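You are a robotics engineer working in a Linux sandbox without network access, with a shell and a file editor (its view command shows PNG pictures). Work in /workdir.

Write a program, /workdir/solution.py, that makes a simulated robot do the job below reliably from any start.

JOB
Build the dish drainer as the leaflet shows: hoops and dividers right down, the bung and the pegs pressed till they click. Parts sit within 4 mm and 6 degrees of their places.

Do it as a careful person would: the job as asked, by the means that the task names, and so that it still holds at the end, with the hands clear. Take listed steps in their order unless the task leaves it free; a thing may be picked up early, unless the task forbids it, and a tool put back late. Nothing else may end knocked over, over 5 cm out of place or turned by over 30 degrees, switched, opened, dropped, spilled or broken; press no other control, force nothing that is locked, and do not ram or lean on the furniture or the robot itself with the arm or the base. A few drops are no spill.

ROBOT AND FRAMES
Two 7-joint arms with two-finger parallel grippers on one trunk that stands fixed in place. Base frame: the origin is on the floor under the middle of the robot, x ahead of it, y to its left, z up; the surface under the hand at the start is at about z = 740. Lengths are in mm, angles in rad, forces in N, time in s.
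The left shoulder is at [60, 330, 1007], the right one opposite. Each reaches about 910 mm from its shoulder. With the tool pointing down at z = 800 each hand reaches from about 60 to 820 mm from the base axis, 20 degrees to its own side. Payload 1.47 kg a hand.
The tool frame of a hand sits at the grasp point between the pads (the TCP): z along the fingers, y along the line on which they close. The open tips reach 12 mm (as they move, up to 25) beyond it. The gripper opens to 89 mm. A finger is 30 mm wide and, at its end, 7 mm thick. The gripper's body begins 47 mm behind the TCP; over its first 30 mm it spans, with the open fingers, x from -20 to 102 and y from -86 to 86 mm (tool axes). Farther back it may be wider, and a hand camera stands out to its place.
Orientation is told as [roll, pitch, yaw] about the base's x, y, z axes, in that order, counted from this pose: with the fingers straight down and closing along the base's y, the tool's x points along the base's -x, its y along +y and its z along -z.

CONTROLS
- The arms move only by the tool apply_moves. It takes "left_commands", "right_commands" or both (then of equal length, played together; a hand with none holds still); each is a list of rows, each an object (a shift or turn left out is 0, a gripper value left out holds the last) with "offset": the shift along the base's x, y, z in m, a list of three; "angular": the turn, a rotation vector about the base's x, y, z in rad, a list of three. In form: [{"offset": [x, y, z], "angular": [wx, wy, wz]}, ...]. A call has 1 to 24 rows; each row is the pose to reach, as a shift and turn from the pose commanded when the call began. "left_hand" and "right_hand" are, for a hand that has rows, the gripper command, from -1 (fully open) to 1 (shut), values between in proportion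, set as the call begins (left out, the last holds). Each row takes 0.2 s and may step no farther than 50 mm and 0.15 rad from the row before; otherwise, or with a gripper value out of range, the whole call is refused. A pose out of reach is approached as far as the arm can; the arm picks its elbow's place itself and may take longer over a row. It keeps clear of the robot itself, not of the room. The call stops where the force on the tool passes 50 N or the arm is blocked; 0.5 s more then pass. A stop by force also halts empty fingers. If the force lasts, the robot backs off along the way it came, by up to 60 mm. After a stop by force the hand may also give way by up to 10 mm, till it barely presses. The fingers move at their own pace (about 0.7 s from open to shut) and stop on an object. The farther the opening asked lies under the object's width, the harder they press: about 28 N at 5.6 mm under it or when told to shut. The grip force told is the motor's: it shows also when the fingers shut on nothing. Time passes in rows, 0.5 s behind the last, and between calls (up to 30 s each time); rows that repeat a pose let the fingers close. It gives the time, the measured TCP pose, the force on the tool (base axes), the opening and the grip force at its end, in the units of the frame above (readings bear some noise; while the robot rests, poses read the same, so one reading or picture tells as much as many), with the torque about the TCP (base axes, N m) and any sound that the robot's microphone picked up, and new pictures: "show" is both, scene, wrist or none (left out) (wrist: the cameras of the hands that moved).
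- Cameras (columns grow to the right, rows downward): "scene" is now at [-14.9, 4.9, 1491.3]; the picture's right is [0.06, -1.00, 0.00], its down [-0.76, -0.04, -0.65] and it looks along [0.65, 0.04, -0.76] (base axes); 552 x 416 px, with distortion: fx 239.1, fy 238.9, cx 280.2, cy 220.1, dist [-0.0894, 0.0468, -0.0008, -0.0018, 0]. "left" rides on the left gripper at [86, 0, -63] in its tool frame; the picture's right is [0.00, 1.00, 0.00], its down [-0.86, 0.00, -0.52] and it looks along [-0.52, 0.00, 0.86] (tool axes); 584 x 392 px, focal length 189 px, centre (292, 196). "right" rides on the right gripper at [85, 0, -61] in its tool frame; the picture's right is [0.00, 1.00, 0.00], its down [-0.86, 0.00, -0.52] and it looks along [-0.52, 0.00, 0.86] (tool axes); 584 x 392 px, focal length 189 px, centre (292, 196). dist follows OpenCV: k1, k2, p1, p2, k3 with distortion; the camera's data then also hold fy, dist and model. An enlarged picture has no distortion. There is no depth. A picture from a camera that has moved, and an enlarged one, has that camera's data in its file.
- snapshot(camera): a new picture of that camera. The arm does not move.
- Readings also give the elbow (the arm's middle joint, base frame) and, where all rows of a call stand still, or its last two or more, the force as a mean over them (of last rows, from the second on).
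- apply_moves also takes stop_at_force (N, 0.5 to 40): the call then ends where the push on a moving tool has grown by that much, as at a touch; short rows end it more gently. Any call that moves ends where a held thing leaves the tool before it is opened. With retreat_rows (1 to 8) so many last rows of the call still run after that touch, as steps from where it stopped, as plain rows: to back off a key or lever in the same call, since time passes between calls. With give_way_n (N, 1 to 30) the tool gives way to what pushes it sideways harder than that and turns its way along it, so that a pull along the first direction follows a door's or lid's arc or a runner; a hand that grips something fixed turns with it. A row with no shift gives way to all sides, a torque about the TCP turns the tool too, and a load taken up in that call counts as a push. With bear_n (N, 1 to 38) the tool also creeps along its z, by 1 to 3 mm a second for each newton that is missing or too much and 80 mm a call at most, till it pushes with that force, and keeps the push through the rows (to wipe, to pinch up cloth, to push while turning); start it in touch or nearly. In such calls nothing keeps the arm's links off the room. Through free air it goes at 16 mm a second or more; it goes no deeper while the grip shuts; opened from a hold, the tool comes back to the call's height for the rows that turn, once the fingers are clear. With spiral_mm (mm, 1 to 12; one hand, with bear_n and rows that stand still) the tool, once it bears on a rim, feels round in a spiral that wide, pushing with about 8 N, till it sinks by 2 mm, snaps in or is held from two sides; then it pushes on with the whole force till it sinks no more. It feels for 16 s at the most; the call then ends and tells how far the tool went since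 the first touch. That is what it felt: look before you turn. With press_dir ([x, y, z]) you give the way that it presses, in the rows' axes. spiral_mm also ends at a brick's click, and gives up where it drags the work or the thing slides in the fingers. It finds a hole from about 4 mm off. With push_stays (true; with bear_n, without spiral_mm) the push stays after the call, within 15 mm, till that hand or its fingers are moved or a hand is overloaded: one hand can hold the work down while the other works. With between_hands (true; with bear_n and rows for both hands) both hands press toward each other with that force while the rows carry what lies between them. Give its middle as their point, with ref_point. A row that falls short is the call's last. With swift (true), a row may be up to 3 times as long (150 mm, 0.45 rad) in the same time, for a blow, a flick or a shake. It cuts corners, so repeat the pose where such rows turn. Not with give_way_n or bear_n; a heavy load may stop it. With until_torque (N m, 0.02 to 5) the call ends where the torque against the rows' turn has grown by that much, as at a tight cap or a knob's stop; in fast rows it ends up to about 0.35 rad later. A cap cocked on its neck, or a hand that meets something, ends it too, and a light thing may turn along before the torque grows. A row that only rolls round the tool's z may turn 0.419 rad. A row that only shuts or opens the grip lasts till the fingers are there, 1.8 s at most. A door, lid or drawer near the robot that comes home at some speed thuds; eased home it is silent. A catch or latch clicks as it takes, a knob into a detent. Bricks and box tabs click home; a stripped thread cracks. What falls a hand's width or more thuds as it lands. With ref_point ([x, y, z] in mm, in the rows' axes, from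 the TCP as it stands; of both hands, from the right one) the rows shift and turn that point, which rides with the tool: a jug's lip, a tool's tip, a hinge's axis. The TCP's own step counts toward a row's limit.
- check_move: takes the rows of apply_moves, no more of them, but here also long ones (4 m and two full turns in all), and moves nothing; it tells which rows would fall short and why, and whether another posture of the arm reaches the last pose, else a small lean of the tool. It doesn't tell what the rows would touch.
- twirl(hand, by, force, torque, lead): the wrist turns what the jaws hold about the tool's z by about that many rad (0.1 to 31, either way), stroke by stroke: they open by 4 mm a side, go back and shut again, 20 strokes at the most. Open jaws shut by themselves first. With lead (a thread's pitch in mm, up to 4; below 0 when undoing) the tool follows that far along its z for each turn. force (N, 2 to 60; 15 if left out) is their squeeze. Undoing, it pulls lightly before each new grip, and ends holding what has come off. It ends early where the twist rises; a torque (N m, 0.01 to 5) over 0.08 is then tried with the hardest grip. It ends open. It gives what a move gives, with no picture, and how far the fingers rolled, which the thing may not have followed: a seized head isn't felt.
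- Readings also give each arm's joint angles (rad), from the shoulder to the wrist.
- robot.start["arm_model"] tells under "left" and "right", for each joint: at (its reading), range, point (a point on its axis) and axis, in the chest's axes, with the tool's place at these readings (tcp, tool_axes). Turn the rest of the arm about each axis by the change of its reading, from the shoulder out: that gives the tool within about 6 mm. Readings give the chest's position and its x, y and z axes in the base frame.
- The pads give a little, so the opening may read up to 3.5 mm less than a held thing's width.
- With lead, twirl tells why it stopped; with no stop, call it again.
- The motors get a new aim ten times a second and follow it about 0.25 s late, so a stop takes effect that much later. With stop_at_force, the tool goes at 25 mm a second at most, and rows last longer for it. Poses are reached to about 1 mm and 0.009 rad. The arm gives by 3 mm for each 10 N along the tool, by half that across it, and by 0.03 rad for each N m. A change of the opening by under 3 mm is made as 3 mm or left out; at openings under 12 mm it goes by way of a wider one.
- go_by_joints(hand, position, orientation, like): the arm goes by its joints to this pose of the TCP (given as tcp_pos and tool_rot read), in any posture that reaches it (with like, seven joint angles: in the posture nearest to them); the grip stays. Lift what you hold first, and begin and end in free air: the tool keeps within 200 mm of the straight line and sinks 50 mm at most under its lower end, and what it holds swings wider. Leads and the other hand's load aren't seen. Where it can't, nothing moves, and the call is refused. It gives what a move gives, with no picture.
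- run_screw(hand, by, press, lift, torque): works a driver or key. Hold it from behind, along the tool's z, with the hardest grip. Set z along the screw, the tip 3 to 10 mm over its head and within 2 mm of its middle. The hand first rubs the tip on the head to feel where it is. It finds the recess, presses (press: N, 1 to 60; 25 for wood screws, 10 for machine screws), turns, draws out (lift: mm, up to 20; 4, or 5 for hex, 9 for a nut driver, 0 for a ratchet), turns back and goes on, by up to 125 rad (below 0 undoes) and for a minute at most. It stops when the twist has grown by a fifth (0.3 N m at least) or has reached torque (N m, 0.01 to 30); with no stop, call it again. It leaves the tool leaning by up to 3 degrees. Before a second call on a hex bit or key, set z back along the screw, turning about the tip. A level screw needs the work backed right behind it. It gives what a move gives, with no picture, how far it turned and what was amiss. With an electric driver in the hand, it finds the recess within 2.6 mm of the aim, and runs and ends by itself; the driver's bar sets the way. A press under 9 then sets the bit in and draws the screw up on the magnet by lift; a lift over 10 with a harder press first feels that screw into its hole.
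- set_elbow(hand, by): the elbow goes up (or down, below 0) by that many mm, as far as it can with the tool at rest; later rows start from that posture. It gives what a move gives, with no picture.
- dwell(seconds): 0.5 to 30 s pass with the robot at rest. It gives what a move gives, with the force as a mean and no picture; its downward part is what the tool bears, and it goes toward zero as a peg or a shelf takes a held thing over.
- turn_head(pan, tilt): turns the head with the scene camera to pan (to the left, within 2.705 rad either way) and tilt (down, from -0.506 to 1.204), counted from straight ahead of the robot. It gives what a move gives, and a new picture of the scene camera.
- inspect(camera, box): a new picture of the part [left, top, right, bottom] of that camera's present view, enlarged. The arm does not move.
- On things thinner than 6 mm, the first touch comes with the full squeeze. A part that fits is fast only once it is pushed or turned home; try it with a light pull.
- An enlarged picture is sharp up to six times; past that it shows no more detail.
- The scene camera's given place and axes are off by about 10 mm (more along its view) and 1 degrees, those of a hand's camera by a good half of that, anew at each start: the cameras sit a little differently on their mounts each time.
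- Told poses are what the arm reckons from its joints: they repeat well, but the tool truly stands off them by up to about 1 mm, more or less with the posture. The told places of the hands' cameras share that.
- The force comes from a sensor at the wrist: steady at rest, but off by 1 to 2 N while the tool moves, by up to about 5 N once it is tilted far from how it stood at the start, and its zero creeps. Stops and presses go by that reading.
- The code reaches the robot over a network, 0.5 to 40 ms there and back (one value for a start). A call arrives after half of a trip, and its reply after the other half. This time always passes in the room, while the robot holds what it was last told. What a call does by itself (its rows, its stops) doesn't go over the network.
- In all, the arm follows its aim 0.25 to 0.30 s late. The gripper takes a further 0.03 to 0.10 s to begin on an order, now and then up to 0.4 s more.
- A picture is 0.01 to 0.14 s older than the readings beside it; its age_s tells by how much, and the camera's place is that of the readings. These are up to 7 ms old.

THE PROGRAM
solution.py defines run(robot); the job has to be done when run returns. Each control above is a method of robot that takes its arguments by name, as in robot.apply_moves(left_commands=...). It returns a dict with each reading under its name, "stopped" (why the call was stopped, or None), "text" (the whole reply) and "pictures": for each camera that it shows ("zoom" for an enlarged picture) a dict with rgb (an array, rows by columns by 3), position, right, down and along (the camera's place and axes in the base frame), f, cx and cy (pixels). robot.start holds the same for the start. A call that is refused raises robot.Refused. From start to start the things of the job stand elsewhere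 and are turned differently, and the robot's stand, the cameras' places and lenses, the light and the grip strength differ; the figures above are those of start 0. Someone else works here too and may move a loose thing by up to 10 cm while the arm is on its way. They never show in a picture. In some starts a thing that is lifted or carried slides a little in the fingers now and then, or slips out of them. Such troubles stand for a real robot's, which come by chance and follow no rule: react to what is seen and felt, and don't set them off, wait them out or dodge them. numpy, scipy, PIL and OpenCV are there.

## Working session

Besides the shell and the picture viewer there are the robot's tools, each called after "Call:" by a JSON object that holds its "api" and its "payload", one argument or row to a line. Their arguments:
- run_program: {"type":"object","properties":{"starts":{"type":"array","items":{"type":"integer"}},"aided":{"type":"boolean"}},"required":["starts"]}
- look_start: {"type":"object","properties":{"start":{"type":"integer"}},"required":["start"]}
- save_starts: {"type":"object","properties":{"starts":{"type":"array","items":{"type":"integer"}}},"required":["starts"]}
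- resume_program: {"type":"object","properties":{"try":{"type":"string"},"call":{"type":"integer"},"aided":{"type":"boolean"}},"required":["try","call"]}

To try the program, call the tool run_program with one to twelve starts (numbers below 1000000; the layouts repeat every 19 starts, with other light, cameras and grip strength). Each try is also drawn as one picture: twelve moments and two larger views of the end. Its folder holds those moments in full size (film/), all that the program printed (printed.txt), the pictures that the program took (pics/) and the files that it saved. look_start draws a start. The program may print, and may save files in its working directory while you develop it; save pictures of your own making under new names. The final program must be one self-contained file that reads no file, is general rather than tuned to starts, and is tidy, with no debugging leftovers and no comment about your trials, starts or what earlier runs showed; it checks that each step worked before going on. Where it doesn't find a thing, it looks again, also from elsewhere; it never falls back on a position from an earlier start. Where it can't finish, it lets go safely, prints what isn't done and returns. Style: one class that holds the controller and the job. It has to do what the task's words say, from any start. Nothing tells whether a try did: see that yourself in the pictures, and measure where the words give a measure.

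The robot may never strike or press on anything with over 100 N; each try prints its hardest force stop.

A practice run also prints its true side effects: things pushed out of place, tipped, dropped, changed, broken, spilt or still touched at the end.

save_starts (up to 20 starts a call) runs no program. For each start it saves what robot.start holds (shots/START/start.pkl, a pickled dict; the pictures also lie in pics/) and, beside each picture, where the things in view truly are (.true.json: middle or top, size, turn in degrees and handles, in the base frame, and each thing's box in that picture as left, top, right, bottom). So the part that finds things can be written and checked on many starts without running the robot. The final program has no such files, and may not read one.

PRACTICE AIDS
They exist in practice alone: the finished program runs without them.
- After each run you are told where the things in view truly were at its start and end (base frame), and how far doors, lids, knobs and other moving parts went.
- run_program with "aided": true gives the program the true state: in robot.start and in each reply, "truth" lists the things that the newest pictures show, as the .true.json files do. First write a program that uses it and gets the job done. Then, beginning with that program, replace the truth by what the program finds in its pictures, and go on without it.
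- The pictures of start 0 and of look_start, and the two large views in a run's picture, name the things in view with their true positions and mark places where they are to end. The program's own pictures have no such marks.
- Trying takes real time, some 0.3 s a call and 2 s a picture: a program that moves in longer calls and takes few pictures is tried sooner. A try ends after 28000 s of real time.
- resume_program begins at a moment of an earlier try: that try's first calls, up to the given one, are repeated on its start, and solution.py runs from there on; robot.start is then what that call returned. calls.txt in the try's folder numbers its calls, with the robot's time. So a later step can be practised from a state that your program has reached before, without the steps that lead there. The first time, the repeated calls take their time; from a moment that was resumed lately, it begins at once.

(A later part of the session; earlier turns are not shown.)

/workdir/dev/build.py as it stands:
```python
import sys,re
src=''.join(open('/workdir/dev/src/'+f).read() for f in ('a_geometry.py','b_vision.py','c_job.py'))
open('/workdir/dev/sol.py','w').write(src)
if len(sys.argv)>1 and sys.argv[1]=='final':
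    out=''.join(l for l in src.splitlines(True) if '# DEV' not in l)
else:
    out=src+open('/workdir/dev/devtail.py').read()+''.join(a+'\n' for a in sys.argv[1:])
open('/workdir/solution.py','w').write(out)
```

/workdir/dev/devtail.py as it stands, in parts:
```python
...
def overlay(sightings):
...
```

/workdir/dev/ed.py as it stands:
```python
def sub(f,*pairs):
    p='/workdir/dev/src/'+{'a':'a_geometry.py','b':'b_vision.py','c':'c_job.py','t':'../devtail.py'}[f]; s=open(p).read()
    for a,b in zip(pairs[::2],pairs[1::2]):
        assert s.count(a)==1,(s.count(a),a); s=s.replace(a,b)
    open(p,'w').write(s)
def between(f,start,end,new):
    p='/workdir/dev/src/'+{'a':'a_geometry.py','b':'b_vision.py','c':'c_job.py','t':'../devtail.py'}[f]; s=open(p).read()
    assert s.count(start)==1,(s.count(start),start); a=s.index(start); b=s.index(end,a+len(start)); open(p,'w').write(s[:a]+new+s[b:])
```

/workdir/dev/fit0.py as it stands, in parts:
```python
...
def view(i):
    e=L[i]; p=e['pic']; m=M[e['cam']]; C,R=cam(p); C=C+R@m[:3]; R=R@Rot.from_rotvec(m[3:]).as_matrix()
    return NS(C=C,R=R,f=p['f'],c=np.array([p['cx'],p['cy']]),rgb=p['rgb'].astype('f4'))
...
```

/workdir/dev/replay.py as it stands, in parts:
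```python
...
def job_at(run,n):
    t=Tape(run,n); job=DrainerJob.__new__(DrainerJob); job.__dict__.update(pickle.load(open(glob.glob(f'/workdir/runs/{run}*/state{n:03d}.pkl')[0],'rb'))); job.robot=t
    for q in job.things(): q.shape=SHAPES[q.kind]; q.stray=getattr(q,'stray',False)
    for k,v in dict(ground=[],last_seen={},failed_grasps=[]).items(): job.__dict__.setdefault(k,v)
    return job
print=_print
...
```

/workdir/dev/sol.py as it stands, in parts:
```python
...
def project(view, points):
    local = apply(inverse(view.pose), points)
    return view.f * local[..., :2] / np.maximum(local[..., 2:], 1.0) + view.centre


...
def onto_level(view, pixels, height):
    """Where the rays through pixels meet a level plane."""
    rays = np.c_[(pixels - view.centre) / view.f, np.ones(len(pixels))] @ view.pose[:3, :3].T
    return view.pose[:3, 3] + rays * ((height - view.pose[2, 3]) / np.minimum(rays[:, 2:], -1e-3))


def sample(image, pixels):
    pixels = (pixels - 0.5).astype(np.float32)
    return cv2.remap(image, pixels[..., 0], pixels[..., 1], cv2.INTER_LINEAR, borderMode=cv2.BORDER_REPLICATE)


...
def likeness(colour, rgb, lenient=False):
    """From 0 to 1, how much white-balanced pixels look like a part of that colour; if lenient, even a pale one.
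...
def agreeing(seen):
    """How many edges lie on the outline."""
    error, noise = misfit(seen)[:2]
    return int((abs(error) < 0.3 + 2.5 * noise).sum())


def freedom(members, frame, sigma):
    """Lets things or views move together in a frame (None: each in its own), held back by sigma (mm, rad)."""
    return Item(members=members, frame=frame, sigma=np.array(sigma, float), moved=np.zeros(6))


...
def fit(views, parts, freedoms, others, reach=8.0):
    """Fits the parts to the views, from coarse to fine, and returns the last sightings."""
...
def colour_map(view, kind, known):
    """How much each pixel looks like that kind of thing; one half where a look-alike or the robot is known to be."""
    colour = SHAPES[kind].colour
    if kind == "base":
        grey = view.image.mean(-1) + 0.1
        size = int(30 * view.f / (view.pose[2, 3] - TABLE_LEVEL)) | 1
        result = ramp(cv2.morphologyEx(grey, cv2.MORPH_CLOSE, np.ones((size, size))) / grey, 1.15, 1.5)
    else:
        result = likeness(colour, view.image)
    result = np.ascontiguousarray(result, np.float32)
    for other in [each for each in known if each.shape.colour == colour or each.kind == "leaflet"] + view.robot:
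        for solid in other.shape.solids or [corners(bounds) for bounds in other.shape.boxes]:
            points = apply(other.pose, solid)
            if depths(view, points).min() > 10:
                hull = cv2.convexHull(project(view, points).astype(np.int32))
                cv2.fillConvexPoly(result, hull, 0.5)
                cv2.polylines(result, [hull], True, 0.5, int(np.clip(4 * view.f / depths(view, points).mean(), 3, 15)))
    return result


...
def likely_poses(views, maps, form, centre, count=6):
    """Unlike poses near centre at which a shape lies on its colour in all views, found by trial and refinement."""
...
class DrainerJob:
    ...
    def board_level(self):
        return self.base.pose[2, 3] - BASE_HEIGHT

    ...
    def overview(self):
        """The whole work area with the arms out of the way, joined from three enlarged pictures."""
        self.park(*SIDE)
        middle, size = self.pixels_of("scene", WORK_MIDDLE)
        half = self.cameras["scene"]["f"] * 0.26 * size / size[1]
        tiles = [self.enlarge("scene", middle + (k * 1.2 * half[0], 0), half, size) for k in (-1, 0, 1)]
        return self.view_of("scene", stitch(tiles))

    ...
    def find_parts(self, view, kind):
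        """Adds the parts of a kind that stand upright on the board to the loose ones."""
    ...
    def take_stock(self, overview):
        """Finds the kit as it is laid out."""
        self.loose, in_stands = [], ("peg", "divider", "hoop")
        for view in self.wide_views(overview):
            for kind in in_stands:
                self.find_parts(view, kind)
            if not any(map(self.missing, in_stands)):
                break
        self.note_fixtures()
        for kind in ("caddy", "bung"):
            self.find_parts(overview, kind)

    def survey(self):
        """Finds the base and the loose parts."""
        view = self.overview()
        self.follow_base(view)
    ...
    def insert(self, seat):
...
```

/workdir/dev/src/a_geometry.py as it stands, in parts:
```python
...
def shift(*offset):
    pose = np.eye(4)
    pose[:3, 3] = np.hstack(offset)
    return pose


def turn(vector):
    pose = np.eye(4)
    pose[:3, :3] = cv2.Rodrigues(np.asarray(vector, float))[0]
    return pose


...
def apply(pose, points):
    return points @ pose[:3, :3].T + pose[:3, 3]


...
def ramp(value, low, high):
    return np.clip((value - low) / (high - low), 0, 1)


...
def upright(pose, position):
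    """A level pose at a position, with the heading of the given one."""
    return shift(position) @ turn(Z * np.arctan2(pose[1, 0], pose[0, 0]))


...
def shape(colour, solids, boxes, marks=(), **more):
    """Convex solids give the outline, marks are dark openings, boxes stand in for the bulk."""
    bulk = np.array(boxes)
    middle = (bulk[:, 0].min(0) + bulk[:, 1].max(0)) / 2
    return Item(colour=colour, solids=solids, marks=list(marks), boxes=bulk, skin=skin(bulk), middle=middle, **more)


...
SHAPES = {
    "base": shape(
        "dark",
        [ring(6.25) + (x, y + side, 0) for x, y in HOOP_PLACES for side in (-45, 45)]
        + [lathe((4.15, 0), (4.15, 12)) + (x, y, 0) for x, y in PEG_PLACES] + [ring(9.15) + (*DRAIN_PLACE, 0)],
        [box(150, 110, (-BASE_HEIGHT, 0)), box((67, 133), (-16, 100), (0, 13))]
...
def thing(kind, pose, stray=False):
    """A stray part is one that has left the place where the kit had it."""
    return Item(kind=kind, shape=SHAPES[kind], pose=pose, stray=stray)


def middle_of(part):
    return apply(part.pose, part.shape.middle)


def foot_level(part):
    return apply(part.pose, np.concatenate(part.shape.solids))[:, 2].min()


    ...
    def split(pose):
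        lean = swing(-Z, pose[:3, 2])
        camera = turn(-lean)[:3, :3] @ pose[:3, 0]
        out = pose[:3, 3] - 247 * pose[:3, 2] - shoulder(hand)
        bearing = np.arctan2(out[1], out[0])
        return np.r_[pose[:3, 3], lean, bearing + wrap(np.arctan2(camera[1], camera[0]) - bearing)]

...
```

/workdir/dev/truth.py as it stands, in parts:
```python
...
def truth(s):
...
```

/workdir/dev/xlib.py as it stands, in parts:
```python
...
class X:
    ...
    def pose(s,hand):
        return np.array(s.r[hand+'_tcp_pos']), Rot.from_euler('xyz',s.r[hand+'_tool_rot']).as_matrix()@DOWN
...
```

```bash
cd /workdir/dev; cat > /tmp/t.py <<'E'
exec(open('/workdir/dev/replay.py').read().split("if __name__")[0])
cases=pickle.load(open('/tmp/strayset.pkl','rb'))
for k in map(int,sys.argv[1:]):
    c=cases[k]
    for v in c.views: v.image=v.image.astype('f4')
    for q in c.things: q.shape=SHAPES[q.kind]
    form=SHAPES[c.kind]; views=c.views
    poses=likely_poses(views,[colour_map(v,c.kind,c.things) for v in views],form,c.spot)
    poses += [pose @ shift(form.middle) @ turn(X * np.pi) @ shift(-form.middle) for pose in poses]
    poses.insert(0, upright(poses[0], apply(poses[0], form.middle) - form.middle))
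    v0=views[-1].pose; print(k,c.run,c.true,c.tilt)
    for i,p in enumerate(poses):
        part=thing(c.kind,p,True); views[-1].pose=v0
        fr=[freedom([part], None, (10, 10, 10, 0.3, 0.3, 0.3)),freedom(views[-1:], None, (2, 2, 2, 1e-4, 1e-4, 1e-4))]
        S=fit(views,[part],fr,c.things,6.0)
        print(' ',apply(p,form.middle),(p[:3,2]*100).round(),'->',middle_of(part),(part.pose[:3,2]*100).round(),' '.join(f'{agreeing(s)}/{s.shown}' for s in S),round(sum(agreeing(s)-.6*s.shown for s in S),1),'foot %.1f'%foot_level(part))
        if i==0: cv2.imwrite(f'/tmp/v/u{k}.jpg',overlay(S))
E
python3 /tmp/t.py 61 47
```

```text
61 032_start75 [ 663.4 -284.2  763.9] -1
  [ 621.4 -309.6  751.8] [  0.   0. 100.] -> [ 622.1 -312.5  749. ] [ -1.  -1. 100.] 0/50 0/55 0/40 0/0 -87.0 foot 733.9
  [ 621.4 -309.6  751.8] [ 22.  91. -36.] -> [ 619.6 -310.1  751.9] [ 23.  90. -36.] 0/56 0/51 11/55 0/0 -86.2 foot 738.4
  [ 620.4 -310.   752.9] [ 48.  82. -31.] -> [ 617.8 -306.8  752. ] [ 44.  84. -32.] 0/48 0/45 1/40 0/0 -78.8 foot 738.1
  [ 622.8 -309.3  752.8] [  6. -92. -39.] -> [ 622.  -307.9  752. ] [ 10. -92. -39.] 0/47 0/62 0/38 0/0 -88.2 foot 738.6
  [ 617.1 -318.1  752.9] [-41. -78.  47.] -> [ 616.7 -315.8  750.7] [-40. -79.  46.] 0/58 0/52 3/44 0/0 -89.4 foot 735.1
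  [ 622.5 -310.4  755.1] [-17. -98. -10.] -> [ 620.4 -307.8  755.5] [-22. -97. -10.] 0/39 0/50 0/36 0/0 -75.0 foot 740.7
  [ 621.1 -311.7  754.7] [ 11. -72. -69.] -> [ 618.7 -310.8  754.3] [ 11. -72. -68.] 0/38 0/46 0/34 0/0 -70.8 foot 739.6
  [ 621.4 -309.6  751.8] [-22. -91.  36.] -> [ 621.7 -311.5  752.8] [-22. -90.  37.] 0/40 0/40 0/38 0/0 -70.8 foot 737.1
  [ 620.4 -310.   752.9] [-48. -82.  31.] -> [ 619.8 -310.   753.3] [-48. -82.  32.] 0/48 0/46 0/39 0/0 -79.8 foot 737.5
  [ 622.8 -309.3  752.8] [-6. 92. 39.] -> [ 620.3 -308.6  752.4] [-7. 92. 39.] 0/48 0/67 1/40 0/0 -92.0 foot 736.7
  [ 617.1 -318.1  752.9] [ 41.  78. -47.] -> [ 614.8 -319.3  754.3] [ 40.  78. -48.] 0/45 0/45 0/41 0/0 -78.6 foot 741.1
  [ 622.5 -310.4  755.1] [17. 98. 10.] -> [ 622.3 -311.   755.2] [17. 98.  9.] 0/53 0/64 0/49 0/0 -99.6 foot 739.8
  [ 621.1 -311.7  754.7] [-11.  72.  69.] -> [ 621.3 -310.1  753.6] [-13.  72.  68.] 0/48 0/62 1/41 0/0 -89.6 foot 737.6
47 027_start56 [ 663.7 -285.   764.8] -1
  [ 665.6 -285.1  759.1] [  0.   0. 100.] -> [ 663.3 -285.1  766.1] [  6.  -1. 100.] 46/51 54/54 44/52 0/0 49.8 foot 750.7
  [ 665.6 -285.1  759.1] [-88. -46. -11.] -> [ 663.9 -284.6  762. ] [-89. -46.   2.] 28/60 27/61 25/64 0/0 -31.0 foot 746.9
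  [ 662.7 -284.8  756.1] [-67. -62. -40.] -> [ 662.1 -285.9  761.3] [-58. -53. -62.] 39/53 25/61 33/53 0/0 -3.2 foot 747.0
  [ 663.3 -285.2  759.6] [-43. -69.  58.] -> [ 662.6 -285.2  760. ] [-33. -60.  73.] 31/57 53/54 23/57 0/0 6.2 foot 743.6
  [ 662.7 -286.   758.3] [ 50.  79. -35.] -> [ 663.9 -283.7  761. ] [ 38.  60. -70.] 32/58 52/52 35/58 0/0 18.2 foot 746.2
  [ 664.6 -283.8  761.5] [69.  8. 72.] -> [ 663.7 -285.   765. ] [25. -2. 97.] 48/52 50/53 36/52 0/0 39.8 foot 748.5
  [ 664.9 -283.6  759.2] [ 64.  51. -57.] -> [ 664.2 -283.8  760.7] [ 48.  49. -73.] 32/58 52/52 33/57 0/0 16.8 foot 745.7
  [ 665.6 -285.1  759.1] [88. 46. 11.] -> [ 664.9 -284.   762.4] [87. 46. 17.] 34/58 22/63 24/62 0/0 -29.8 foot 746.8
  [ 662.7 -284.8  756.1] [67. 62. 40.] -> [ 664.1 -284.3  764.5] [61. 55. 57.] 37/54 25/63 32/55 0/0 -9.2 foot 749.3
  [ 663.3 -285.2  759.6] [ 43.  69. -58.] -> [ 663.9 -283.8  760.7] [ 36.  52. -77.] 33/55 52/52 35/56 0/0 22.2 foot 745.3
  [ 662.7 -286.   758.3] [-50. -79.  35.] -> [ 662.9 -284.9  759.3] [-40. -65.  64.] 29/59 44/52 21/59 0/0 -8.0 foot 743.6
  [ 664.6 -283.8  761.5] [-69.  -8. -72.] -> [ 662.4 -285.1  760.5] [-33.  -6. -94.] 49/53 47/54 35/53 0/0 35.0 foot 744.3
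  [ 664.9 -283.6  759.2] [-64. -51.  57.] -> [ 662.6 -284.4  759.3] [-60. -44.  66.] 30/59 43/52 23/56 0/0 -4.2 foot 743.3
```

```bash
cd /workdir/dev; cat > /tmp/t2.py <<'E'
exec(open('/workdir/dev/replay.py').read().split("if __name__")[0])
cases=pickle.load(open('/tmp/strayset.pkl','rb'))
rows=[]
for k in map(int,sys.argv[1:]):
    c=cases[k]
    for v in c.views: v.image=v.image.astype('f4')
    for q in c.things: q.shape=SHAPES[q.kind]
    rows.append(np.hstack([cv2.resize(colour_map(v,c.kind,c.things),(400,268)) for v in c.views]))
    v=c.views[0]; u=project(v,c.true+np.array([[11,0,0],[-11,0,0],[0,11,0],[0,-11,0],[0,0,14.]])); print(sample(cv2.blur(v.image,(3,3)),u[None])[0].round(2).tolist())
cv2.imwrite('/tmp/v/m.png',(np.vstack(rows)*255).astype('u1'))
E
python3 /tmp/t2.py 61 47
```

```text
[[0.2199999988079071, 0.20999999344348907, 0.2199999988079071], [0.30000001192092896, 0.28999999165534973, 0.3100000023841858], [0.2800000011920929, 0.2800000011920929, 0.28999999165534973], [0.2199999988079071, 0.20999999344348907, 0.23000000417232513], [0.3100000023841858, 0.3100000023841858, 0.3199999928474426]]
[[0.18000000715255737, 0.17000000178813934, 0.17000000178813934], [0.28999999165534973, 0.28999999165534973, 0.28999999165534973], [0.28999999165534973, 0.2800000011920929, 0.2800000011920929], [0.23000000417232513, 0.23000000417232513, 0.23000000417232513], [0.3100000023841858, 0.30000001192092896, 0.3100000023841858]]
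```

View /tmp/v/m.png

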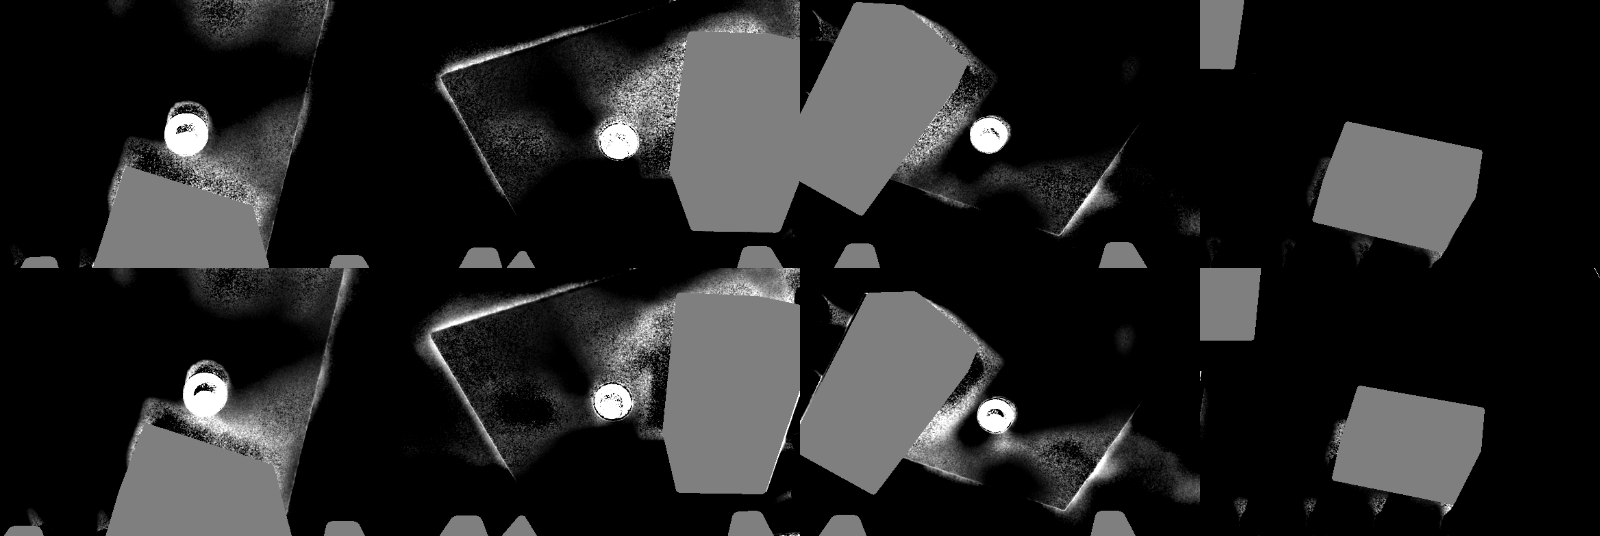

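```bash
cd /workdir/dev; cat > /tmp/t3.py <<'E'
exec(open('/workdir/dev/replay.py').read().split("if __name__")[0])
cases=pickle.load(open('/tmp/strayset.pkl','rb'))
g=np.random.default_rng(0).uniform(-6,6,(200,3))
for k,c in enumerate(cases):
    if c.kind!='bung' or k in(45,46,59,60): continue
    print(k,c.run,*[np.percentile(sample(v.image.astype('f4'),project(v,c.true+g)[None])[0].mean(-1),(50,95)).round(2).tolist() for v in c.views])
sys.path.insert(0,'/workdir/dev'); from truth import truth
out=[]
for d in sorted(glob.glob('/workdir/runs/03[12]*')+glob.glob('/workdir/runs/027*')):
    run=os.path.basename(d)
    j=job_at(run,31); t=j.robot; t.n=28; t.verbose=0; j.park=lambda *a:None
    v=j.overview(); T=truth(int(run.split('start')[1])%19)
    out.append(np.percentile(sample(v.image,project(v,T['bung'][0]['centre']+g)[None])[0].mean(-1),(50,95)).round(2))
print(np.array(out).T.astype(float).round(2).tolist())
E
python3 /tmp/t3.py | sed -E 's/(0\.[0-9]{2})[0-9]+/\1/g'
```

```text
1 022_start47 [0.18, 0.3] [0.14, 0.2] [0.23, 0.25] [0.13, 0.23]
7 022_start48 [0.14, 0.21] [0.11, 0.15] [0.16, 0.26] [0.18, 0.27]
8 022_start48 [0.14, 0.2] [0.1, 0.15] [0.13, 0.21] [0.2, 0.24]
13 022_start49 [0.17, 0.34] [0.16, 0.19] [0.2, 0.28] [0.11, 0.23]
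15 022_start50 [0.12, 0.17] [0.55, 0.63] [0.16, 0.25] [0.14, 0.19]
22 023_start48 [0.15, 0.22] [0.11, 0.17] [0.17, 0.29] [0.15, 0.27]
28 023_start49 [0.17, 0.24] [0.16, 0.25] [0.22, 0.29] [0.18, 0.27]
32 023_start51 [0.16, 0.32] [0.14, 0.17] [0.26, 0.29] [0.14, 0.26]
43 027_start54 [0.11, 0.15] [0.13, 0.26] [0.1, 0.14] [0.21, 0.23]
47 027_start56 [0.15, 0.31] [0.13, 0.16] [0.19, 0.28] [0.14, 0.17]
49 027_start71 [0.09, 0.21] [0.14, 0.16] [0.11, 0.2] [0.11, 0.19]
50 027_start71 [0.07, 0.1] [0.05, 0.07] [0.07, 0.1] [0.14, 0.17]
54 031_start59 [0.09, 0.24] [0.18, 0.19] [0.2, 0.28] [0.12, 0.24]
58 031_start63 [0.17, 0.36] [0.2, 0.27] [0.24, 0.29] [0.16, 0.28]
61 032_start75 [0.13, 0.31] [0.11, 0.16] [0.21, 0.3] [0.14, 0.17]
62 032_start75 [0.1, 0.29] [0.1, 0.2] [0.3, 0.32] [0.11, 0.24]
[[0.16, 0.13, 0.12, 0.13, 0.11, 0.13, 0.11, 0.11, 0.13, 0.11, 0.11, 0.12, 0.12, 0.11, 0.11, 0.11, 0.12, 0.12, 0.1, 0.11, 0.17, 0.12, 0.14, 0.1, 0.1, 0.11, 0.11, 0.12, 0.13, 0.12], [0.27, 0.75, 0.23, 0.16, 0.21, 0.23, 0.21, 0.22, 0.23, 0.22, 0.23, 0.23, 0.22, 0.2, 0.24, 0.23, 0.24, 0.22, 0.2, 0.21, 0.7, 0.23, 0.16, 0.21, 0.22, 0.23, 0.23, 0.22, 0.24, 0.22]]
```

```bash
cd /workdir/dev; python3 t_stray.py 1 7 8 13 15 22 28 32 43 47 49 50 54 58 61 62 > /tmp/before.txt; python3 - <<'E'
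from ed import sub
sub('b','''        result = likeness(colour, view.image)
''','''        result = likeness(colour, view.image)
    if kind == "bung":
        # It is darker than any shadow, which can't be said of the caddy's walls.
        result = result * ramp(-view.image.mean(-1), -0.46, -0.34)
''')
sub('c','''        for kind in ("caddy", "bung"):
            self.find_parts(overview, kind)
''','''        for kind in ("caddy", "bung"):
            self.find_parts(overview, kind)
        for top in (apply(part.pose, Z * part.shape.height) for part in self.loose if part.kind == "caddy"):
            # Should the bung not show, the search for it begins behind the caddy.
            self.last_seen["bung"] = onto_level(overview, project(overview, top[None]), self.board_level() + 20)[0]
''')
E
python3 build.py; python3 t_stray.py 1 7 8 13 15 22 28 32 43 47 49 50 54 58 61 62 > /tmp/after.txt; paste -d'\n' /tmp/before.txt /tmp/after.txt | cut -c1-130
```

```text
1 022_start47 55 bung OK  [-0.1  0.4  0.2] tilt 1/0 46/54 51/51 43/53 37/59 3s
1 022_start47 55 bung OK  [-0.1  0.4  0.2] tilt 1/0 47/54 51/51 43/53 36/59 3s
7 022_start48 63 bung OK  [-0.7 -0.6 -0.4] tilt 117/117 55/62 60/61 47/55 35/53 2s
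7 022_start48 63 bung OK  [-0.7 -0.6 -0.5] tilt 117/117 54/62 60/62 47/54 35/53 3s
8 022_start48 176 bung OK  [-0.4 -0.  -0.4] tilt 117/117 58/61 66/66 52/54 47/64 2s
8 022_start48 176 bung OK  [-0.4 -0.  -0.4] tilt 117/117 57/61 65/65 51/54 47/64 3s
13 022_start49 63 bung OK  [ 0.4 -0.2 -0.4] tilt 0/0 47/54 47/51 42/53 31/44 2s
13 022_start49 63 bung OK  [ 0.4 -0.2 -0.4] tilt 0/0 44/51 49/52 42/54 32/45 2s
15 022_start50 63 bung OK  [ 0.3  0.  -0.5] tilt 117/117 50/60 0/0 51/58 42/55 2s
15 022_start50 63 bung OK  [ 0.3  0.  -0.5] tilt 117/117 49/60 0/0 53/59 42/55 2s
22 023_start48 63 bung OK  [-0.2  0.2 -0.5] tilt 117/117 53/62 62/63 48/54 47/56 2s
22 023_start48 63 bung OK  [-0.2  0.2 -0.4] tilt 117/117 52/60 62/63 49/54 46/56 2s
28 023_start49 63 bung OK  [ 0.3 -0.2  0.1] tilt 117/117 49/52 55/57 57/63 59/64 2s
28 023_start49 63 bung OK  [ 0.3 -0.2  0.1] tilt 117/117 50/53 57/58 56/62 60/66 3s
32 023_start51 665 bung OK  [-0.4  0.6 -1.7] tilt 0/0 49/52 51/51 26/51 39/57 2s
32 023_start51 665 bung OK  [-0.4  0.6 -1.6] tilt 1/0 50/53 54/54 25/51 36/57 3s
43 027_start54 178 bung OK  [-0. -0.  0.] tilt 44/-1 53/61 50/58 49/57 42/51 2s
43 027_start54 178 bung OK  [-0.  -0.   0.1] tilt 44/-1 52/61 53/60 48/57 41/51 3s
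47 027_start56 123 bung OK  [-0.4 -0.1  1.3] tilt 3/-1 46/51 54/54 44/52 0/0 2s
47 027_start56 123 bung OK  [-0.5 -0.   1.4] tilt 2/-1 46/51 54/54 45/53 0/0 2s
49 027_start71 62 bung OK  [-1.2 -0.4  5.7] tilt 0/-1 51/51 51/51 51/51 47/57 2s
49 027_start71 62 bung OK  [-1.2 -0.4  5.7] tilt 0/-1 51/51 51/51 51/51 49/57 2s
50 027_start71 108 bung OK  [-0.   0.1 -0. ] tilt 56/-1 61/61 57/57 59/59 51/57 2s
50 027_start71 108 bung OK  [-0.   0.1 -0. ] tilt 56/-1 61/61 55/55 59/59 51/57 2s
54 031_start59 55 bung OK  [ 0. -0.  0.] tilt 0/-1 52/52 52/52 48/53 39/57 2s
54 031_start59 55 bung OK  [ 0. -0. -0.] tilt 0/-1 52/52 52/52 49/53 39/57 3s
58 031_start63 55 bung OK  [-0. -0.  0.] tilt 1/-1 45/51 47/51 47/55 36/57 2s
58 031_start63 55 bung OK  [-0.1  0.   0. ] tilt 1/-1 44/50 49/51 44/52 37/57 2s
61 032_start75 98 bung NONE [-44.7 -26.6  -9.6] tilt 133/-1 0/38 0/46 0/34 0/0 2s
61 032_start75 98 bung OK  [-0.2  0.3  5.1] tilt 1/-1 47/51 54/54 43/51 5/5 2s
62 032_start75 124 bung OK  [-0.  0. -0.] tilt 0/-1 38/40 52/52 39/56 36/57 3s
62 032_start75 124 bung OK  [-0.  0.  0.] tilt 0/-1 39/41 52/52 40/56 39/57 3s
```

```bash
cd /workdir/dev; (python3 t_stock.py 016 020 021 022 023 027 > /tmp/s1.txt & python3 t_stock.py 031 032 > /tmp/s3.txt; wait); cat /tmp/s1.txt /tmp/s3.txt | awk '{printf "%s n%s c%s b%s; ", $1,$2,$3,$5} /bung.: \[([0-9]{2,}|\])/ {print "\n!!", $0}'
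```

```text
016_start38 n13 c13 b0.86; 016_start39 n13 c13 b0.77; 016_start40 n13 c13 b0.76; 016_start41 n13 c14 b0.97; 016_start43 n13 c13 b0.75; 016_start44 n13 c13 b0.75; 016_start45 n13 c13 b0.92; 016_start46 n13 c13 b0.83; 020_start43 n13 c13 b0.72; 020_start46 n13 c13 b0.83; 021_start38 n13 c13 b0.86; 021_start39 n13 c13 b0.77; 021_start40 n13 c13 b0.79; 021_start41 n13 c14 b0.95; 022_start47 n13 c13 b0.85; 022_start48 n13 c13 b0.84; 022_start49 n13 c13 b0.77; 022_start50 n13 c13 b0.97; 023_start48 n13 c13 b0.84; 023_start49 n13 c13 b0.8; 023_start51 n13 c13 b0.84; 027_start53 n13 c13 b0.83; 027_start54 n13 c13 b0.92; 027_start55 n13 c13 b0.79; 027_start56 n12 c14 b0.78; 
!! 027_start56 12 14 1s 0.78 0.96 0.93 1.0 1.0 {'bung': [], 'hoop': [2, 2, 2, 2, 2], 'caddy': [3], 'divider': [1, 1], 'peg': [1, 1, 1, 1]}
027_start70 n13 c13 b0.78; 027_start71 n13 c13 b0.97; 031_start57 n13 c13 b0.86; 031_start58 n13 c13 b0.82; 031_start59 n13 c13 b0.84; 031_start60 n13 c14 b0.92; 031_start61 n13 c13 b0.92; 031_start62 n13 c13 b0.77; 031_start63 n13 c14 b0.92; 031_start64 n13 c13 b1.0; 031_start65 n13 c13 b0.94; 031_start66 n13 c13 b0.78; 031_start67 n13 c13 b0.79; 031_start68 n13 c13 b0.68; 032_start69 n13 c13 b0.78; 032_start72 n13 c13 b0.84; 032_start73 n13 c13 b0.92; 032_start74 n13 c13 b0.8; 032_start75 n12 c19 b0; 
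!! 032_start75 12 19 1s 0 0.95 0.91 0.98 1.0 {'bung': [], 'hoop': [1, 1, 1, 1, 1], 'caddy': [1], 'divider': [2, 2], 'peg': [2, 2, 2, 2]}
032_start76 n13 c13 b0.89; 032_start77 n13 c13 b0.76; 032_start78 n13 c13 b0.67; 032_start79 n13 c13 b0.95; 032_start80 n13 c13 b0.78; 032_start81 n13 c13 b0.7; 032_start82 n13 c13 b0.81; 
```

```bash
cd /workdir/dev; cat x_drop.py; cp -r src src_v032; grep -h -A1 "Setback.*slipped" ../runs/0{16,20,21,27,31,32}*/trace.txt | head -0; for f in ../runs/0{16,20,21,27,31,32}*/trace.txt; do grep -B3 "slipped" $f | grep -E "STOP|grip|slipped" | cut -c1-120 | sed "s|^|$(basename $(dirname $f)) |"; done | head -60
```

```text
DROPS=globals().get('DROPS',{'bung':[0],'hoop':[-1],'caddy':[0],'divider':[-1],'peg':[-1,-1]})
_command=DrainerJob.command
def command(self,hand,rows,**k):
    if not hasattr(self,'drops'):
        self.rng=np.random.default_rng(int(abs(self.robot.start['right_tcp_pos'][0]*1000+self.robot.start['pictures']['scene']['position'][0]*77777)))
        n={'bung':1,'hoop':5,'caddy':1,'divider':2,'peg':4}
        self.drops={kind:set(self.rng.choice(n[kind],len(v),replace=False).tolist()) for kind,v in DROPS.items()}
    h=self.held
    if h and h.seat and h.hand==hand and len(rows)>6 and not k and len(self.fitted(h.part.kind)) in self.drops.get(h.part.kind,()):
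        self.drops[h.part.kind].discard(len(self.fitted(h.part.kind)))
        r=int(self.rng.integers(1,min(len(rows)-3,13))); start=self.tool(hand)
        _command(self,hand,rows[:r]); now=self.tool(hand)
        poses=[shift(start[:3,3]+1000*np.array(q['offset']))@turn(q['angular'])@shift(-start[:3,3])@start for q in rows[r:r+2]]
        rr=[{"offset":((p[:3,3]-now[:3,3])/1000).tolist(),"angular":turn_between(now,p).tolist()} for p in poses]
        self.robot.apply_moves(**{f'{hand}_commands':rr,f'{hand}_hand':float(np.clip(1-2*(h.pinch.width+self.rng.uniform(5,12))/89,-1,1))})
        print(f'DROP {h.part.kind} call {self.robot.n} row {r}/{len(rows)} at {now[:3,3].round()}')
        return _command(self,hand,[STILL]*3,**{f'{hand}_hand':1.0})
    return _command(self,hand,rows,**k)
DrainerJob.command=command
_work=DrainerJob.work
def work(self):
    done=len(self.fitted()); self.stuck=getattr(self,'stuck',0)+1 if done==getattr(self,'done',-1) else 0; self.done=done
    if self.stuck>=6:
        seat=next(s for s in self.seats if not s.part); print('SKIP',seat.kind); self.stuck=0
        if self.held: self.let_go(self.held.hand,89,40*Z)
        self.seats=[s for s in self.seats if s is not seat and not (seat.kind=='caddy' and s.kind=='divider')]
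        strays=[p for p in self.loose if p.kind==seat.kind and p.stray]
        self.loose=without(self.loose,*strays); self.fixtures+=strays
        if seat.kind=='caddy': self.fixtures+=[p for p in self.loose if p.kind=='divider']; self.loose=[p for p in self.loose if p.kind!='divider']
    _work(self)
DrainerJob.work=work
SETBACKS=40
016_start39 202 t303 grip p [602.2 325.6 858.8] F [ 0.2  0.  -0.2] gap 4.0 g 25.7 
016_start39   STOP 205 stopped in row 4 (left hand): the held thing left the tool; the commanded pose is now the measured one
016_start39 Setback: the divider slipped out of the fingers.
016_start40 124 t181 grip p [679.1 388.5 856.8] F [ 0.4 -0.9  0. ] gap 11.5 g 27.7 
016_start40   STOP 127 stopped in row 10 (left hand): the held thing left the tool; the commanded pose is now the measured one
016_start40 Setback: the hoop slipped out of the fingers.
016_start41 39 t64 grip p [ 668.1 -355.2  791.9] F [0.3 0.  0.1] gap 15.2 g 28.0 
016_start41   STOP 42 stopped in row 4 (right hand): the held thing left the tool; the commanded pose is now the measured one
016_start41 Setback: the bung slipped out of the fingers.
021_start40 152 t213 grip p [680.2 431.4 856.1] F [ 0.1 -0.4 -0.1] gap 11.5 g 28.4 
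021_start40   STOP 155 stopped in row 12 (left hand): the held thing left the tool; the commanded pose is now the measured one
021_start40 Setback: the hoop slipped out of the fingers.
027_start54 386 t558 grip p [524.1 365.6 856.4] F [ 0.3  0.6 -0.4] gap 4.1 g 26.3 
027_start54   STOP 387 stopped in row 7 (left hand): the held thing left the tool; the commanded pose is now the measured one
027_start54 Setback: the divider slipped.
027_start56 320 t498 grip p [526.5 364.3 855.4] F [-0.1  0.3 -0.5] gap 4.0 g 25.6 
027_start56   STOP 323 stopped in row 5 (left hand): the held thing left the tool; the commanded pose is now the measured one
027_start56 Setback: the divider slipped.
027_start71 39 t67 grip p [ 606.2 -458.3  792.3] F [0.1 0.1 0. ] gap 15.3 g 27.4 
027_start71   STOP 42 stopped in row 6 (right hand): the held thing left the tool; the commanded pose is now the measured one
027_start71 Setback: the bung slipped.
027_start71 300 t441 grip p [514.2 182.2 855.6] F [ 0.2 -0.5 -0.1] gap 4.1 g 25.5 
027_start71   STOP 301 stopped in row 7 (right hand): the held thing left the tool; the commanded pose is now the measured one
027_start71 Setback: the divider slipped.
027_start71 329 t487 grip p [516.5 182.  857.5] F [ 0.3 -0.6  0.7] gap 4.1 g 26.0 
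027_start71   STOP 330 stopped in row 7 (right hand): the held thing left the tool; the commanded pose is now the measured one
027_start71 Setback: the divider slipped.
031_start58 112 t158 grip p [754.9 369.  855.6] F [ 0.   0.2 -0.1] gap 11.5 g 27.7 
031_start58   STOP 113 stopped in row 6 (left hand): the held thing left the tool; the commanded pose is now the measured one
031_start58 Setback: the hoop slipped.
031_start58 205 t294 grip p [ 823.4 -226.   822.6] F [0.3 0.1 0.7] gap 55.3 g 27.8 
031_start58   STOP 208 stopped in row 5 (right hand): the held thing left the tool; the commanded pose is now the measured one
031_start58 Setback: the caddy slipped.
```

```bash
cd /workdir/dev; python3 build.py "$(cat x_drop.py)"
```

```text
(no output)
```

Call:
{"api": "run_program", "payload": {
  "starts": [83,84,89,92],
  "aided": true
}}

```text
start 83: the program ran to its end; ended at 1128 s after 695 calls; force stops 0; side effects: none; picture: runs/033_start83/film.png
truly, at the start (base frame, mm): drainer base middle [673.0, -9.0, 769.0], turned -92.0 degrees; plate hoop middle [760.0, 192.0, 802.0], turned -92.0 degrees; plate hoop middle [762.0, 235.0, 802.0], turned -92.0 degrees; plate hoop middle [763.0, 278.0, 802.0], turned -92.0 degrees; plate hoop middle [765.0, 321.0, 802.0], turned -92.0 degrees; plate hoop middle [767.0, 364.0, 802.0], turned -92.0 degrees; flatware caddy middle [676.0, -274.0, 792.0], turned 97.0 degrees; caddy divider middle [606.0, 223.0, 800.0], turned -92.0 degrees; caddy divider middle [609.0, 303.0, 800.0], turned -92.0 degrees; glass peg middle [575.0, -206.0, 803.0], turned -92.0 degrees; glass peg middle [573.0, -264.0, 803.0], turned -92.0 degrees; glass peg middle [571.0, -322.0, 803.0], turned -92.0 degrees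; glass peg middle [569.0, -380.0, 803.0], turned -92.0 degrees; drain bung middle [741.0, -344.0, 767.0], turned -79.0 degrees
truly, at the end (base frame, mm): drainer base middle [673.0, -9.0, 769.0], turned -92.0 degrees; plate hoop middle [713.0, -29.0, 808.0], turned 88.0 degrees; plate hoop middle [715.0, 5.0, 808.0], turned -92.0 degrees; plate hoop middle [716.0, 39.0, 808.0], turned -92.0 degrees; plate hoop middle [717.0, 73.0, 808.0], turned -92.0 degrees; plate hoop middle [719.0, 107.0, 808.0], turned -92.0 degrees; flatware caddy middle [710.0, -111.0, 814.0], turned 88.0 degrees; caddy divider middle [645.0, 237.0, 754.0], turned -9.0 degrees; caddy divider middle [727.0, -111.0, 826.0], turned -92.0 degrees; glass peg middle [607.0, 111.0, 826.0], turned -111.0 degrees; glass peg middle [605.0, 47.0, 826.0], turned -78.0 degrees; glass peg middle [602.0, -17.0, 826.0], turned -66.0 degrees; glass peg middle [599.0, -81.0, 826.0], turned 12.0 degrees; drain bung middle [598.0, -129.0, 779.0], turned 97.0 degrees
  HEARD 43 thud
DROP bung call 43 row 9/24 at [ 722. -316.  887.]
Setback: the bung slipped.
DROP hoop call 106 row 4/14 at [750. 157. 910.]
Setback: the hoop slipped.
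DROP caddy call 263 row 1/12 at [ 674. -274.  884.]
Setback: the caddy slipped.
  HEARD 318 thud
DROP divider call 318 row 7/21 at [610. 198. 984.]
Setback: the divider slipped.
Setback: no hand could take a divider as it lay.
Setback: no hand could take a divider as it lay.
Setback: no hand could take a divider as it lay.
Setback: no hand could take a divider as it lay.
Setback: no hand could take a divider as it lay.
Setback: no hand could take a divider as it lay.
SKIP divider
DROP peg call 540 row 8/16 at [593. -68. 912.]
Setback: the peg slipped.
DROP peg call 630 row 4/12 at [ 580. -266.  900.]
Setback: the peg slipped.
The drainer is built.
calls 695 real 1605 cpu 151

start 84: the program ran to its end; ended at 1071 s after 705 calls; force stops 0; side effects: wj dr hoop3 is still touched; picture: runs/033_start84/film.png
truly, at the start (base frame, mm): drainer base middle [631.0, -46.0, 769.0], turned 93.0 degrees; plate hoop middle [671.0, 176.0, 802.0], turned -91.0 degrees; plate hoop middle [672.0, 219.0, 802.0], turned -91.0 degrees; plate hoop middle [673.0, 262.0, 802.0], turned -91.0 degrees; plate hoop middle [673.0, 305.0, 802.0], turned -91.0 degrees; plate hoop middle [674.0, 348.0, 802.0], turned -91.0 degrees; flatware caddy middle [635.0, -474.0, 788.0], turned 36.0 degrees; caddy divider middle [517.0, 204.0, 800.0], turned -91.0 degrees; caddy divider middle [518.0, 284.0, 800.0], turned -91.0 degrees; glass peg middle [494.0, -226.0, 803.0], turned -91.0 degrees; glass peg middle [493.0, -284.0, 803.0], turned -91.0 degrees; glass peg middle [492.0, -342.0, 803.0], turned -91.0 degrees; glass peg middle [491.0, -400.0, 803.0], turned -91.0 degrees; drain bung middle [614.0, -337.0, 767.0], turned 70.0 degrees; beige kit board middle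 [598.0, -28.0, 758.0], turned -91.0 degrees
truly, at the end (base frame, mm): drainer base middle [632.0, -46.0, 769.0], turned 93.0 degrees; plate hoop middle [596.0, -166.0, 808.0], turned -87.0 degrees; plate hoop middle [594.0, -132.0, 808.0], turned -87.0 degrees; plate hoop middle [592.0, -98.0, 808.0], turned -87.0 degrees; plate hoop middle [160.0, -158.0, 746.0], turned 29.0 degrees; plate hoop middle [588.0, -30.0, 808.0], turned -87.0 degrees; flatware caddy middle [584.0, 50.0, 814.0], turned 93.0 degrees; caddy divider middle [601.0, 51.0, 826.0], turned -87.0 degrees; caddy divider middle [566.0, 50.0, 826.0], turned -87.0 degrees; glass peg middle [697.0, 31.0, 825.0], turned -56.0 degrees; glass peg middle [701.0, -32.0, 826.0], turned -135.0 degrees; glass peg middle [704.0, -96.0, 826.0], turned -81.0 degrees; glass peg middle [708.0, -160.0, 826.0], turned -78.0 degrees; drain bung middle [695.0, 80.0, 779.0], turned 129.0 degrees
DROP bung call 43 row 12/17 at [676.   1. 851.]
Setback: the bung slipped.
DROP hoop call 166 row 3/18 at [671. 293. 926.]
Setback: the hoop slipped.
  STOP 197 stopped in row 21 (left hand): the held thing left the tool; the commanded pose is now the measured one
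Setback: the hoop slipped.
Setback: the fingers can't take the hoop this way.
Setback: the fingers can't take the hoop this way.
Setback: no hand could take a hoop as it lay.
Setback: the fingers can't take the hoop this way.
Setback: the fingers can't take the hoop this way.
SKIP hoop
  HEARD 369 thud
DROP caddy call 369 row 4/24 at [ 635. -487.  948.]
Setback: the caddy slipped.
DROP divider call 426 row 1/17 at [517. 203. 902.]
Setback: the divider slipped.
  STOP 456 stopped in row 7 (left hand): the held thing left the tool; the commanded pose is now the measured one
Setback: the divider slipped.
  HEARD 586 thud
DROP peg call 586 row 5/22 at [ 491. -342.  973.]
Setback: the peg slipped.
DROP peg call 647 row 5/12 at [ 600. -280.  904.]
Setback: the peg slipped.
The drainer is built.
calls 700 real 1762 cpu 136

start 89: the program ran to its end; ended at 1134 s after 652 calls; force stops 0; side effects: none; picture: runs/033_start89/film.png
truly, at the start (base frame, mm): drainer base middle [594.0, 66.0, 769.0], turned -106.0 degrees; plate hoop middle [661.0, 271.0, 802.0], turned -91.0 degrees; plate hoop middle [662.0, 314.0, 802.0], turned -91.0 degrees; plate hoop middle [663.0, 357.0, 802.0], turned -91.0 degrees; plate hoop middle [664.0, 400.0, 802.0], turned -91.0 degrees; plate hoop middle [665.0, 443.0, 802.0], turned -91.0 degrees; flatware caddy middle [718.0, -233.0, 792.0], turned -72.0 degrees; caddy divider middle [506.0, 300.0, 800.0], turned -91.0 degrees; caddy divider middle [508.0, 380.0, 800.0], turned -91.0 degrees; glass peg middle [482.0, -130.0, 803.0], turned -91.0 degrees; glass peg middle [480.0, -188.0, 803.0], turned -91.0 degrees; glass peg middle [479.0, -246.0, 803.0], turned -91.0 degrees; glass peg middle [478.0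, -304.0, 803.0], turned -91.0 degrees; drain bung middle [615.0, -234.0, 767.0], turned 37.0 degrees; beige kit board middle [586.0, 68.0, 758.0], turned -91.0 degrees
truly, at the end (base frame, mm): drainer base middle [594.0, 66.0, 769.0], turned -106.0 degrees; plate hoop middle [630.0, 37.0, 808.0], turned -106.0 degrees; plate hoop middle [638.0, 70.0, 808.0], turned -106.0 degrees; plate hoop middle [648.0, 102.0, 808.0], turned 74.0 degrees; plate hoop middle [657.0, 135.0, 808.0], turned -106.0 degrees; plate hoop middle [666.0, 168.0, 808.0], turned -106.0 degrees; flatware caddy middle [607.0, -42.0, 814.0], turned -107.0 degrees; caddy divider middle [623.0, -46.0, 826.0], turned -108.0 degrees; caddy divider middle [589.0, -37.0, 826.0], turned -108.0 degrees; glass peg middle [559.0, 198.0, 826.0], turned -69.0 degrees; glass peg middle [541.0, 137.0, 826.0], turned -87.0 degrees; glass peg middle [524.0, 75.0, 825.0], turned -91.0 degrees; glass peg middle [557.0, 21.0, 783.0], turned 158.0 degrees; drain bung middle [493.0, -33.0, 779.0], turned 67.0 degrees
DROP bung call 43 row 2/12 at [ 616. -234.  843.]
Setback: the bung slipped.
DROP hoop call 146 row 6/15 at [656. 249. 911.]
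Setback: the hoop slipped.
DROP caddy call 264 row 1/14 at [ 719. -234.  888.]
Setback: the caddy slipped.
DROP divider call 340 row 2/23 at [508. 378. 922.]
Setback: the divider slipped.
Setback: the fingers can't take the divider this way.
DROP peg call 456 row 10/16 at [534.  96. 914.]
Setback: the peg slipped.
DROP peg call 548 row 8/12 at [504. -26. 907.]
Setback: the peg slipped.
Setback: no hand could take a peg as it lay.
Setback: no hand could take a peg as it lay.
Setback: no hand could take a peg as it lay.
Setback: no hand could take a peg as it lay.
Setback: no hand could take a peg as it lay.
Setback: no hand could take a peg as it lay.
SKIP peg
The drainer is built.
calls 652 real 2421 cpu 1092

start 92: the program ran to its end; ended at 1754 s after 1106 calls; force stops 0; side effects: none; picture: runs/033_start92/film.png
truly, at the start (base frame, mm): drainer base middle [575.0, 45.0, 769.0], turned 178.0 degrees; plate hoop middle [680.0, 260.0, 802.0], turned -90.0 degrees; plate hoop middle [680.0, 303.0, 802.0], turned -90.0 degrees; plate hoop middle [680.0, 346.0, 802.0], turned -90.0 degrees; plate hoop middle [680.0, 389.0, 802.0], turned -90.0 degrees; plate hoop middle [680.0, 432.0, 802.0], turned -90.0 degrees; flatware caddy middle [719.0, -200.0, 792.0], turned 131.0 degrees; caddy divider middle [525.0, 285.0, 800.0], turned -90.0 degrees; caddy divider middle [525.0, 365.0, 800.0], turned -90.0 degrees; glass peg middle [510.0, -145.0, 803.0], turned -90.0 degrees; glass peg middle [510.0, -203.0, 803.0], turned -90.0 degrees; glass peg middle [510.0, -261.0, 803.0], turned -90.0 degrees; glass peg middle [510.0, -319.0, 803.0], turned -90.0 degrees; drain bung middle [591.0, -230.0, 767.0], turned -152.0 degrees; beige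 kit board middle [610.0, 55.0, 758.0], turned -90.0 degrees
truly, at the end (base frame, mm): drainer base middle [575.0, 45.0, 769.0], turned 178.0 degrees; plate hoop middle [691.0, -1.0, 808.0], turned 178.0 degrees; plate hoop middle [807.0, 117.0, 781.0], turned -180.0 degrees; plate hoop middle [657.0, 0.0, 808.0], turned 178.0 degrees; plate hoop middle [623.0, 2.0, 808.0], turned 178.0 degrees; plate hoop middle [589.0, 3.0, 808.0], turned 177.0 degrees; flatware caddy middle [472.0, 7.0, 814.0], turned -2.0 degrees; caddy divider middle [471.0, -11.0, 826.0], turned -2.0 degrees; caddy divider middle [472.0, 26.0, 826.0], turned -3.0 degrees; glass peg middle [696.0, 110.0, 826.0], turned -66.0 degrees; glass peg middle [632.0, 113.0, 826.0], turned -48.0 degrees; glass peg middle [568.0, 116.0, 826.0], turned -134.0 degrees; glass peg middle [501.0, 119.0, 826.0], turned -52.0 degrees; drain bung middle [455.0, 120.0, 780.0], turned -126.0 degrees
DROP bung call 43 row 11/21 at [523. -55. 873.]
Setback: the bung slipped.
Setback: the right hand can't take the bung over.
Setback: the right hand can't take the bung over.
Setback: the bung doesn't sit in its place.
  HEARD 304 thud
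DROP hoop call 304 row 10/24 at [672. 234. 986.]
Setback: the hoop slipped.
Setback: no hand could take a hoop as it lay.
Setback: no loose hoop is to be seen.
Setback: no hand could take a hoop as it lay.
Setback: no loose hoop is to be seen.
Setback: no loose hoop is to be seen.
Setback: no loose hoop is to be seen.
Setback: no loose hoop is to be seen.
Setback: no loose hoop is to be seen.
SKIP hoop
  HEARD 683 thud
DROP caddy call 683 row 3/24 at [ 719. -200.  933.]
Setback: the caddy slipped.
Setback: the caddy had to be laid down for a better grip.
  HEARD 799 thud
DROP divider call 799 row 7/24 at [524. 277. 982.]
Setback: the divider slipped.
Setback: the fingers can't take the divider this way.
  HEARD 978 thud
DROP peg call 978 row 7/24 at [ 516. -223.  974.]
Setback: the peg slipped.
  HEARD 1054 thud
DROP peg call 1054 row 6/24 at [ 510. -320.  988.]
Setback: the peg slipped.
The drainer is built.
calls 1106 real 2085 cpu 205
```

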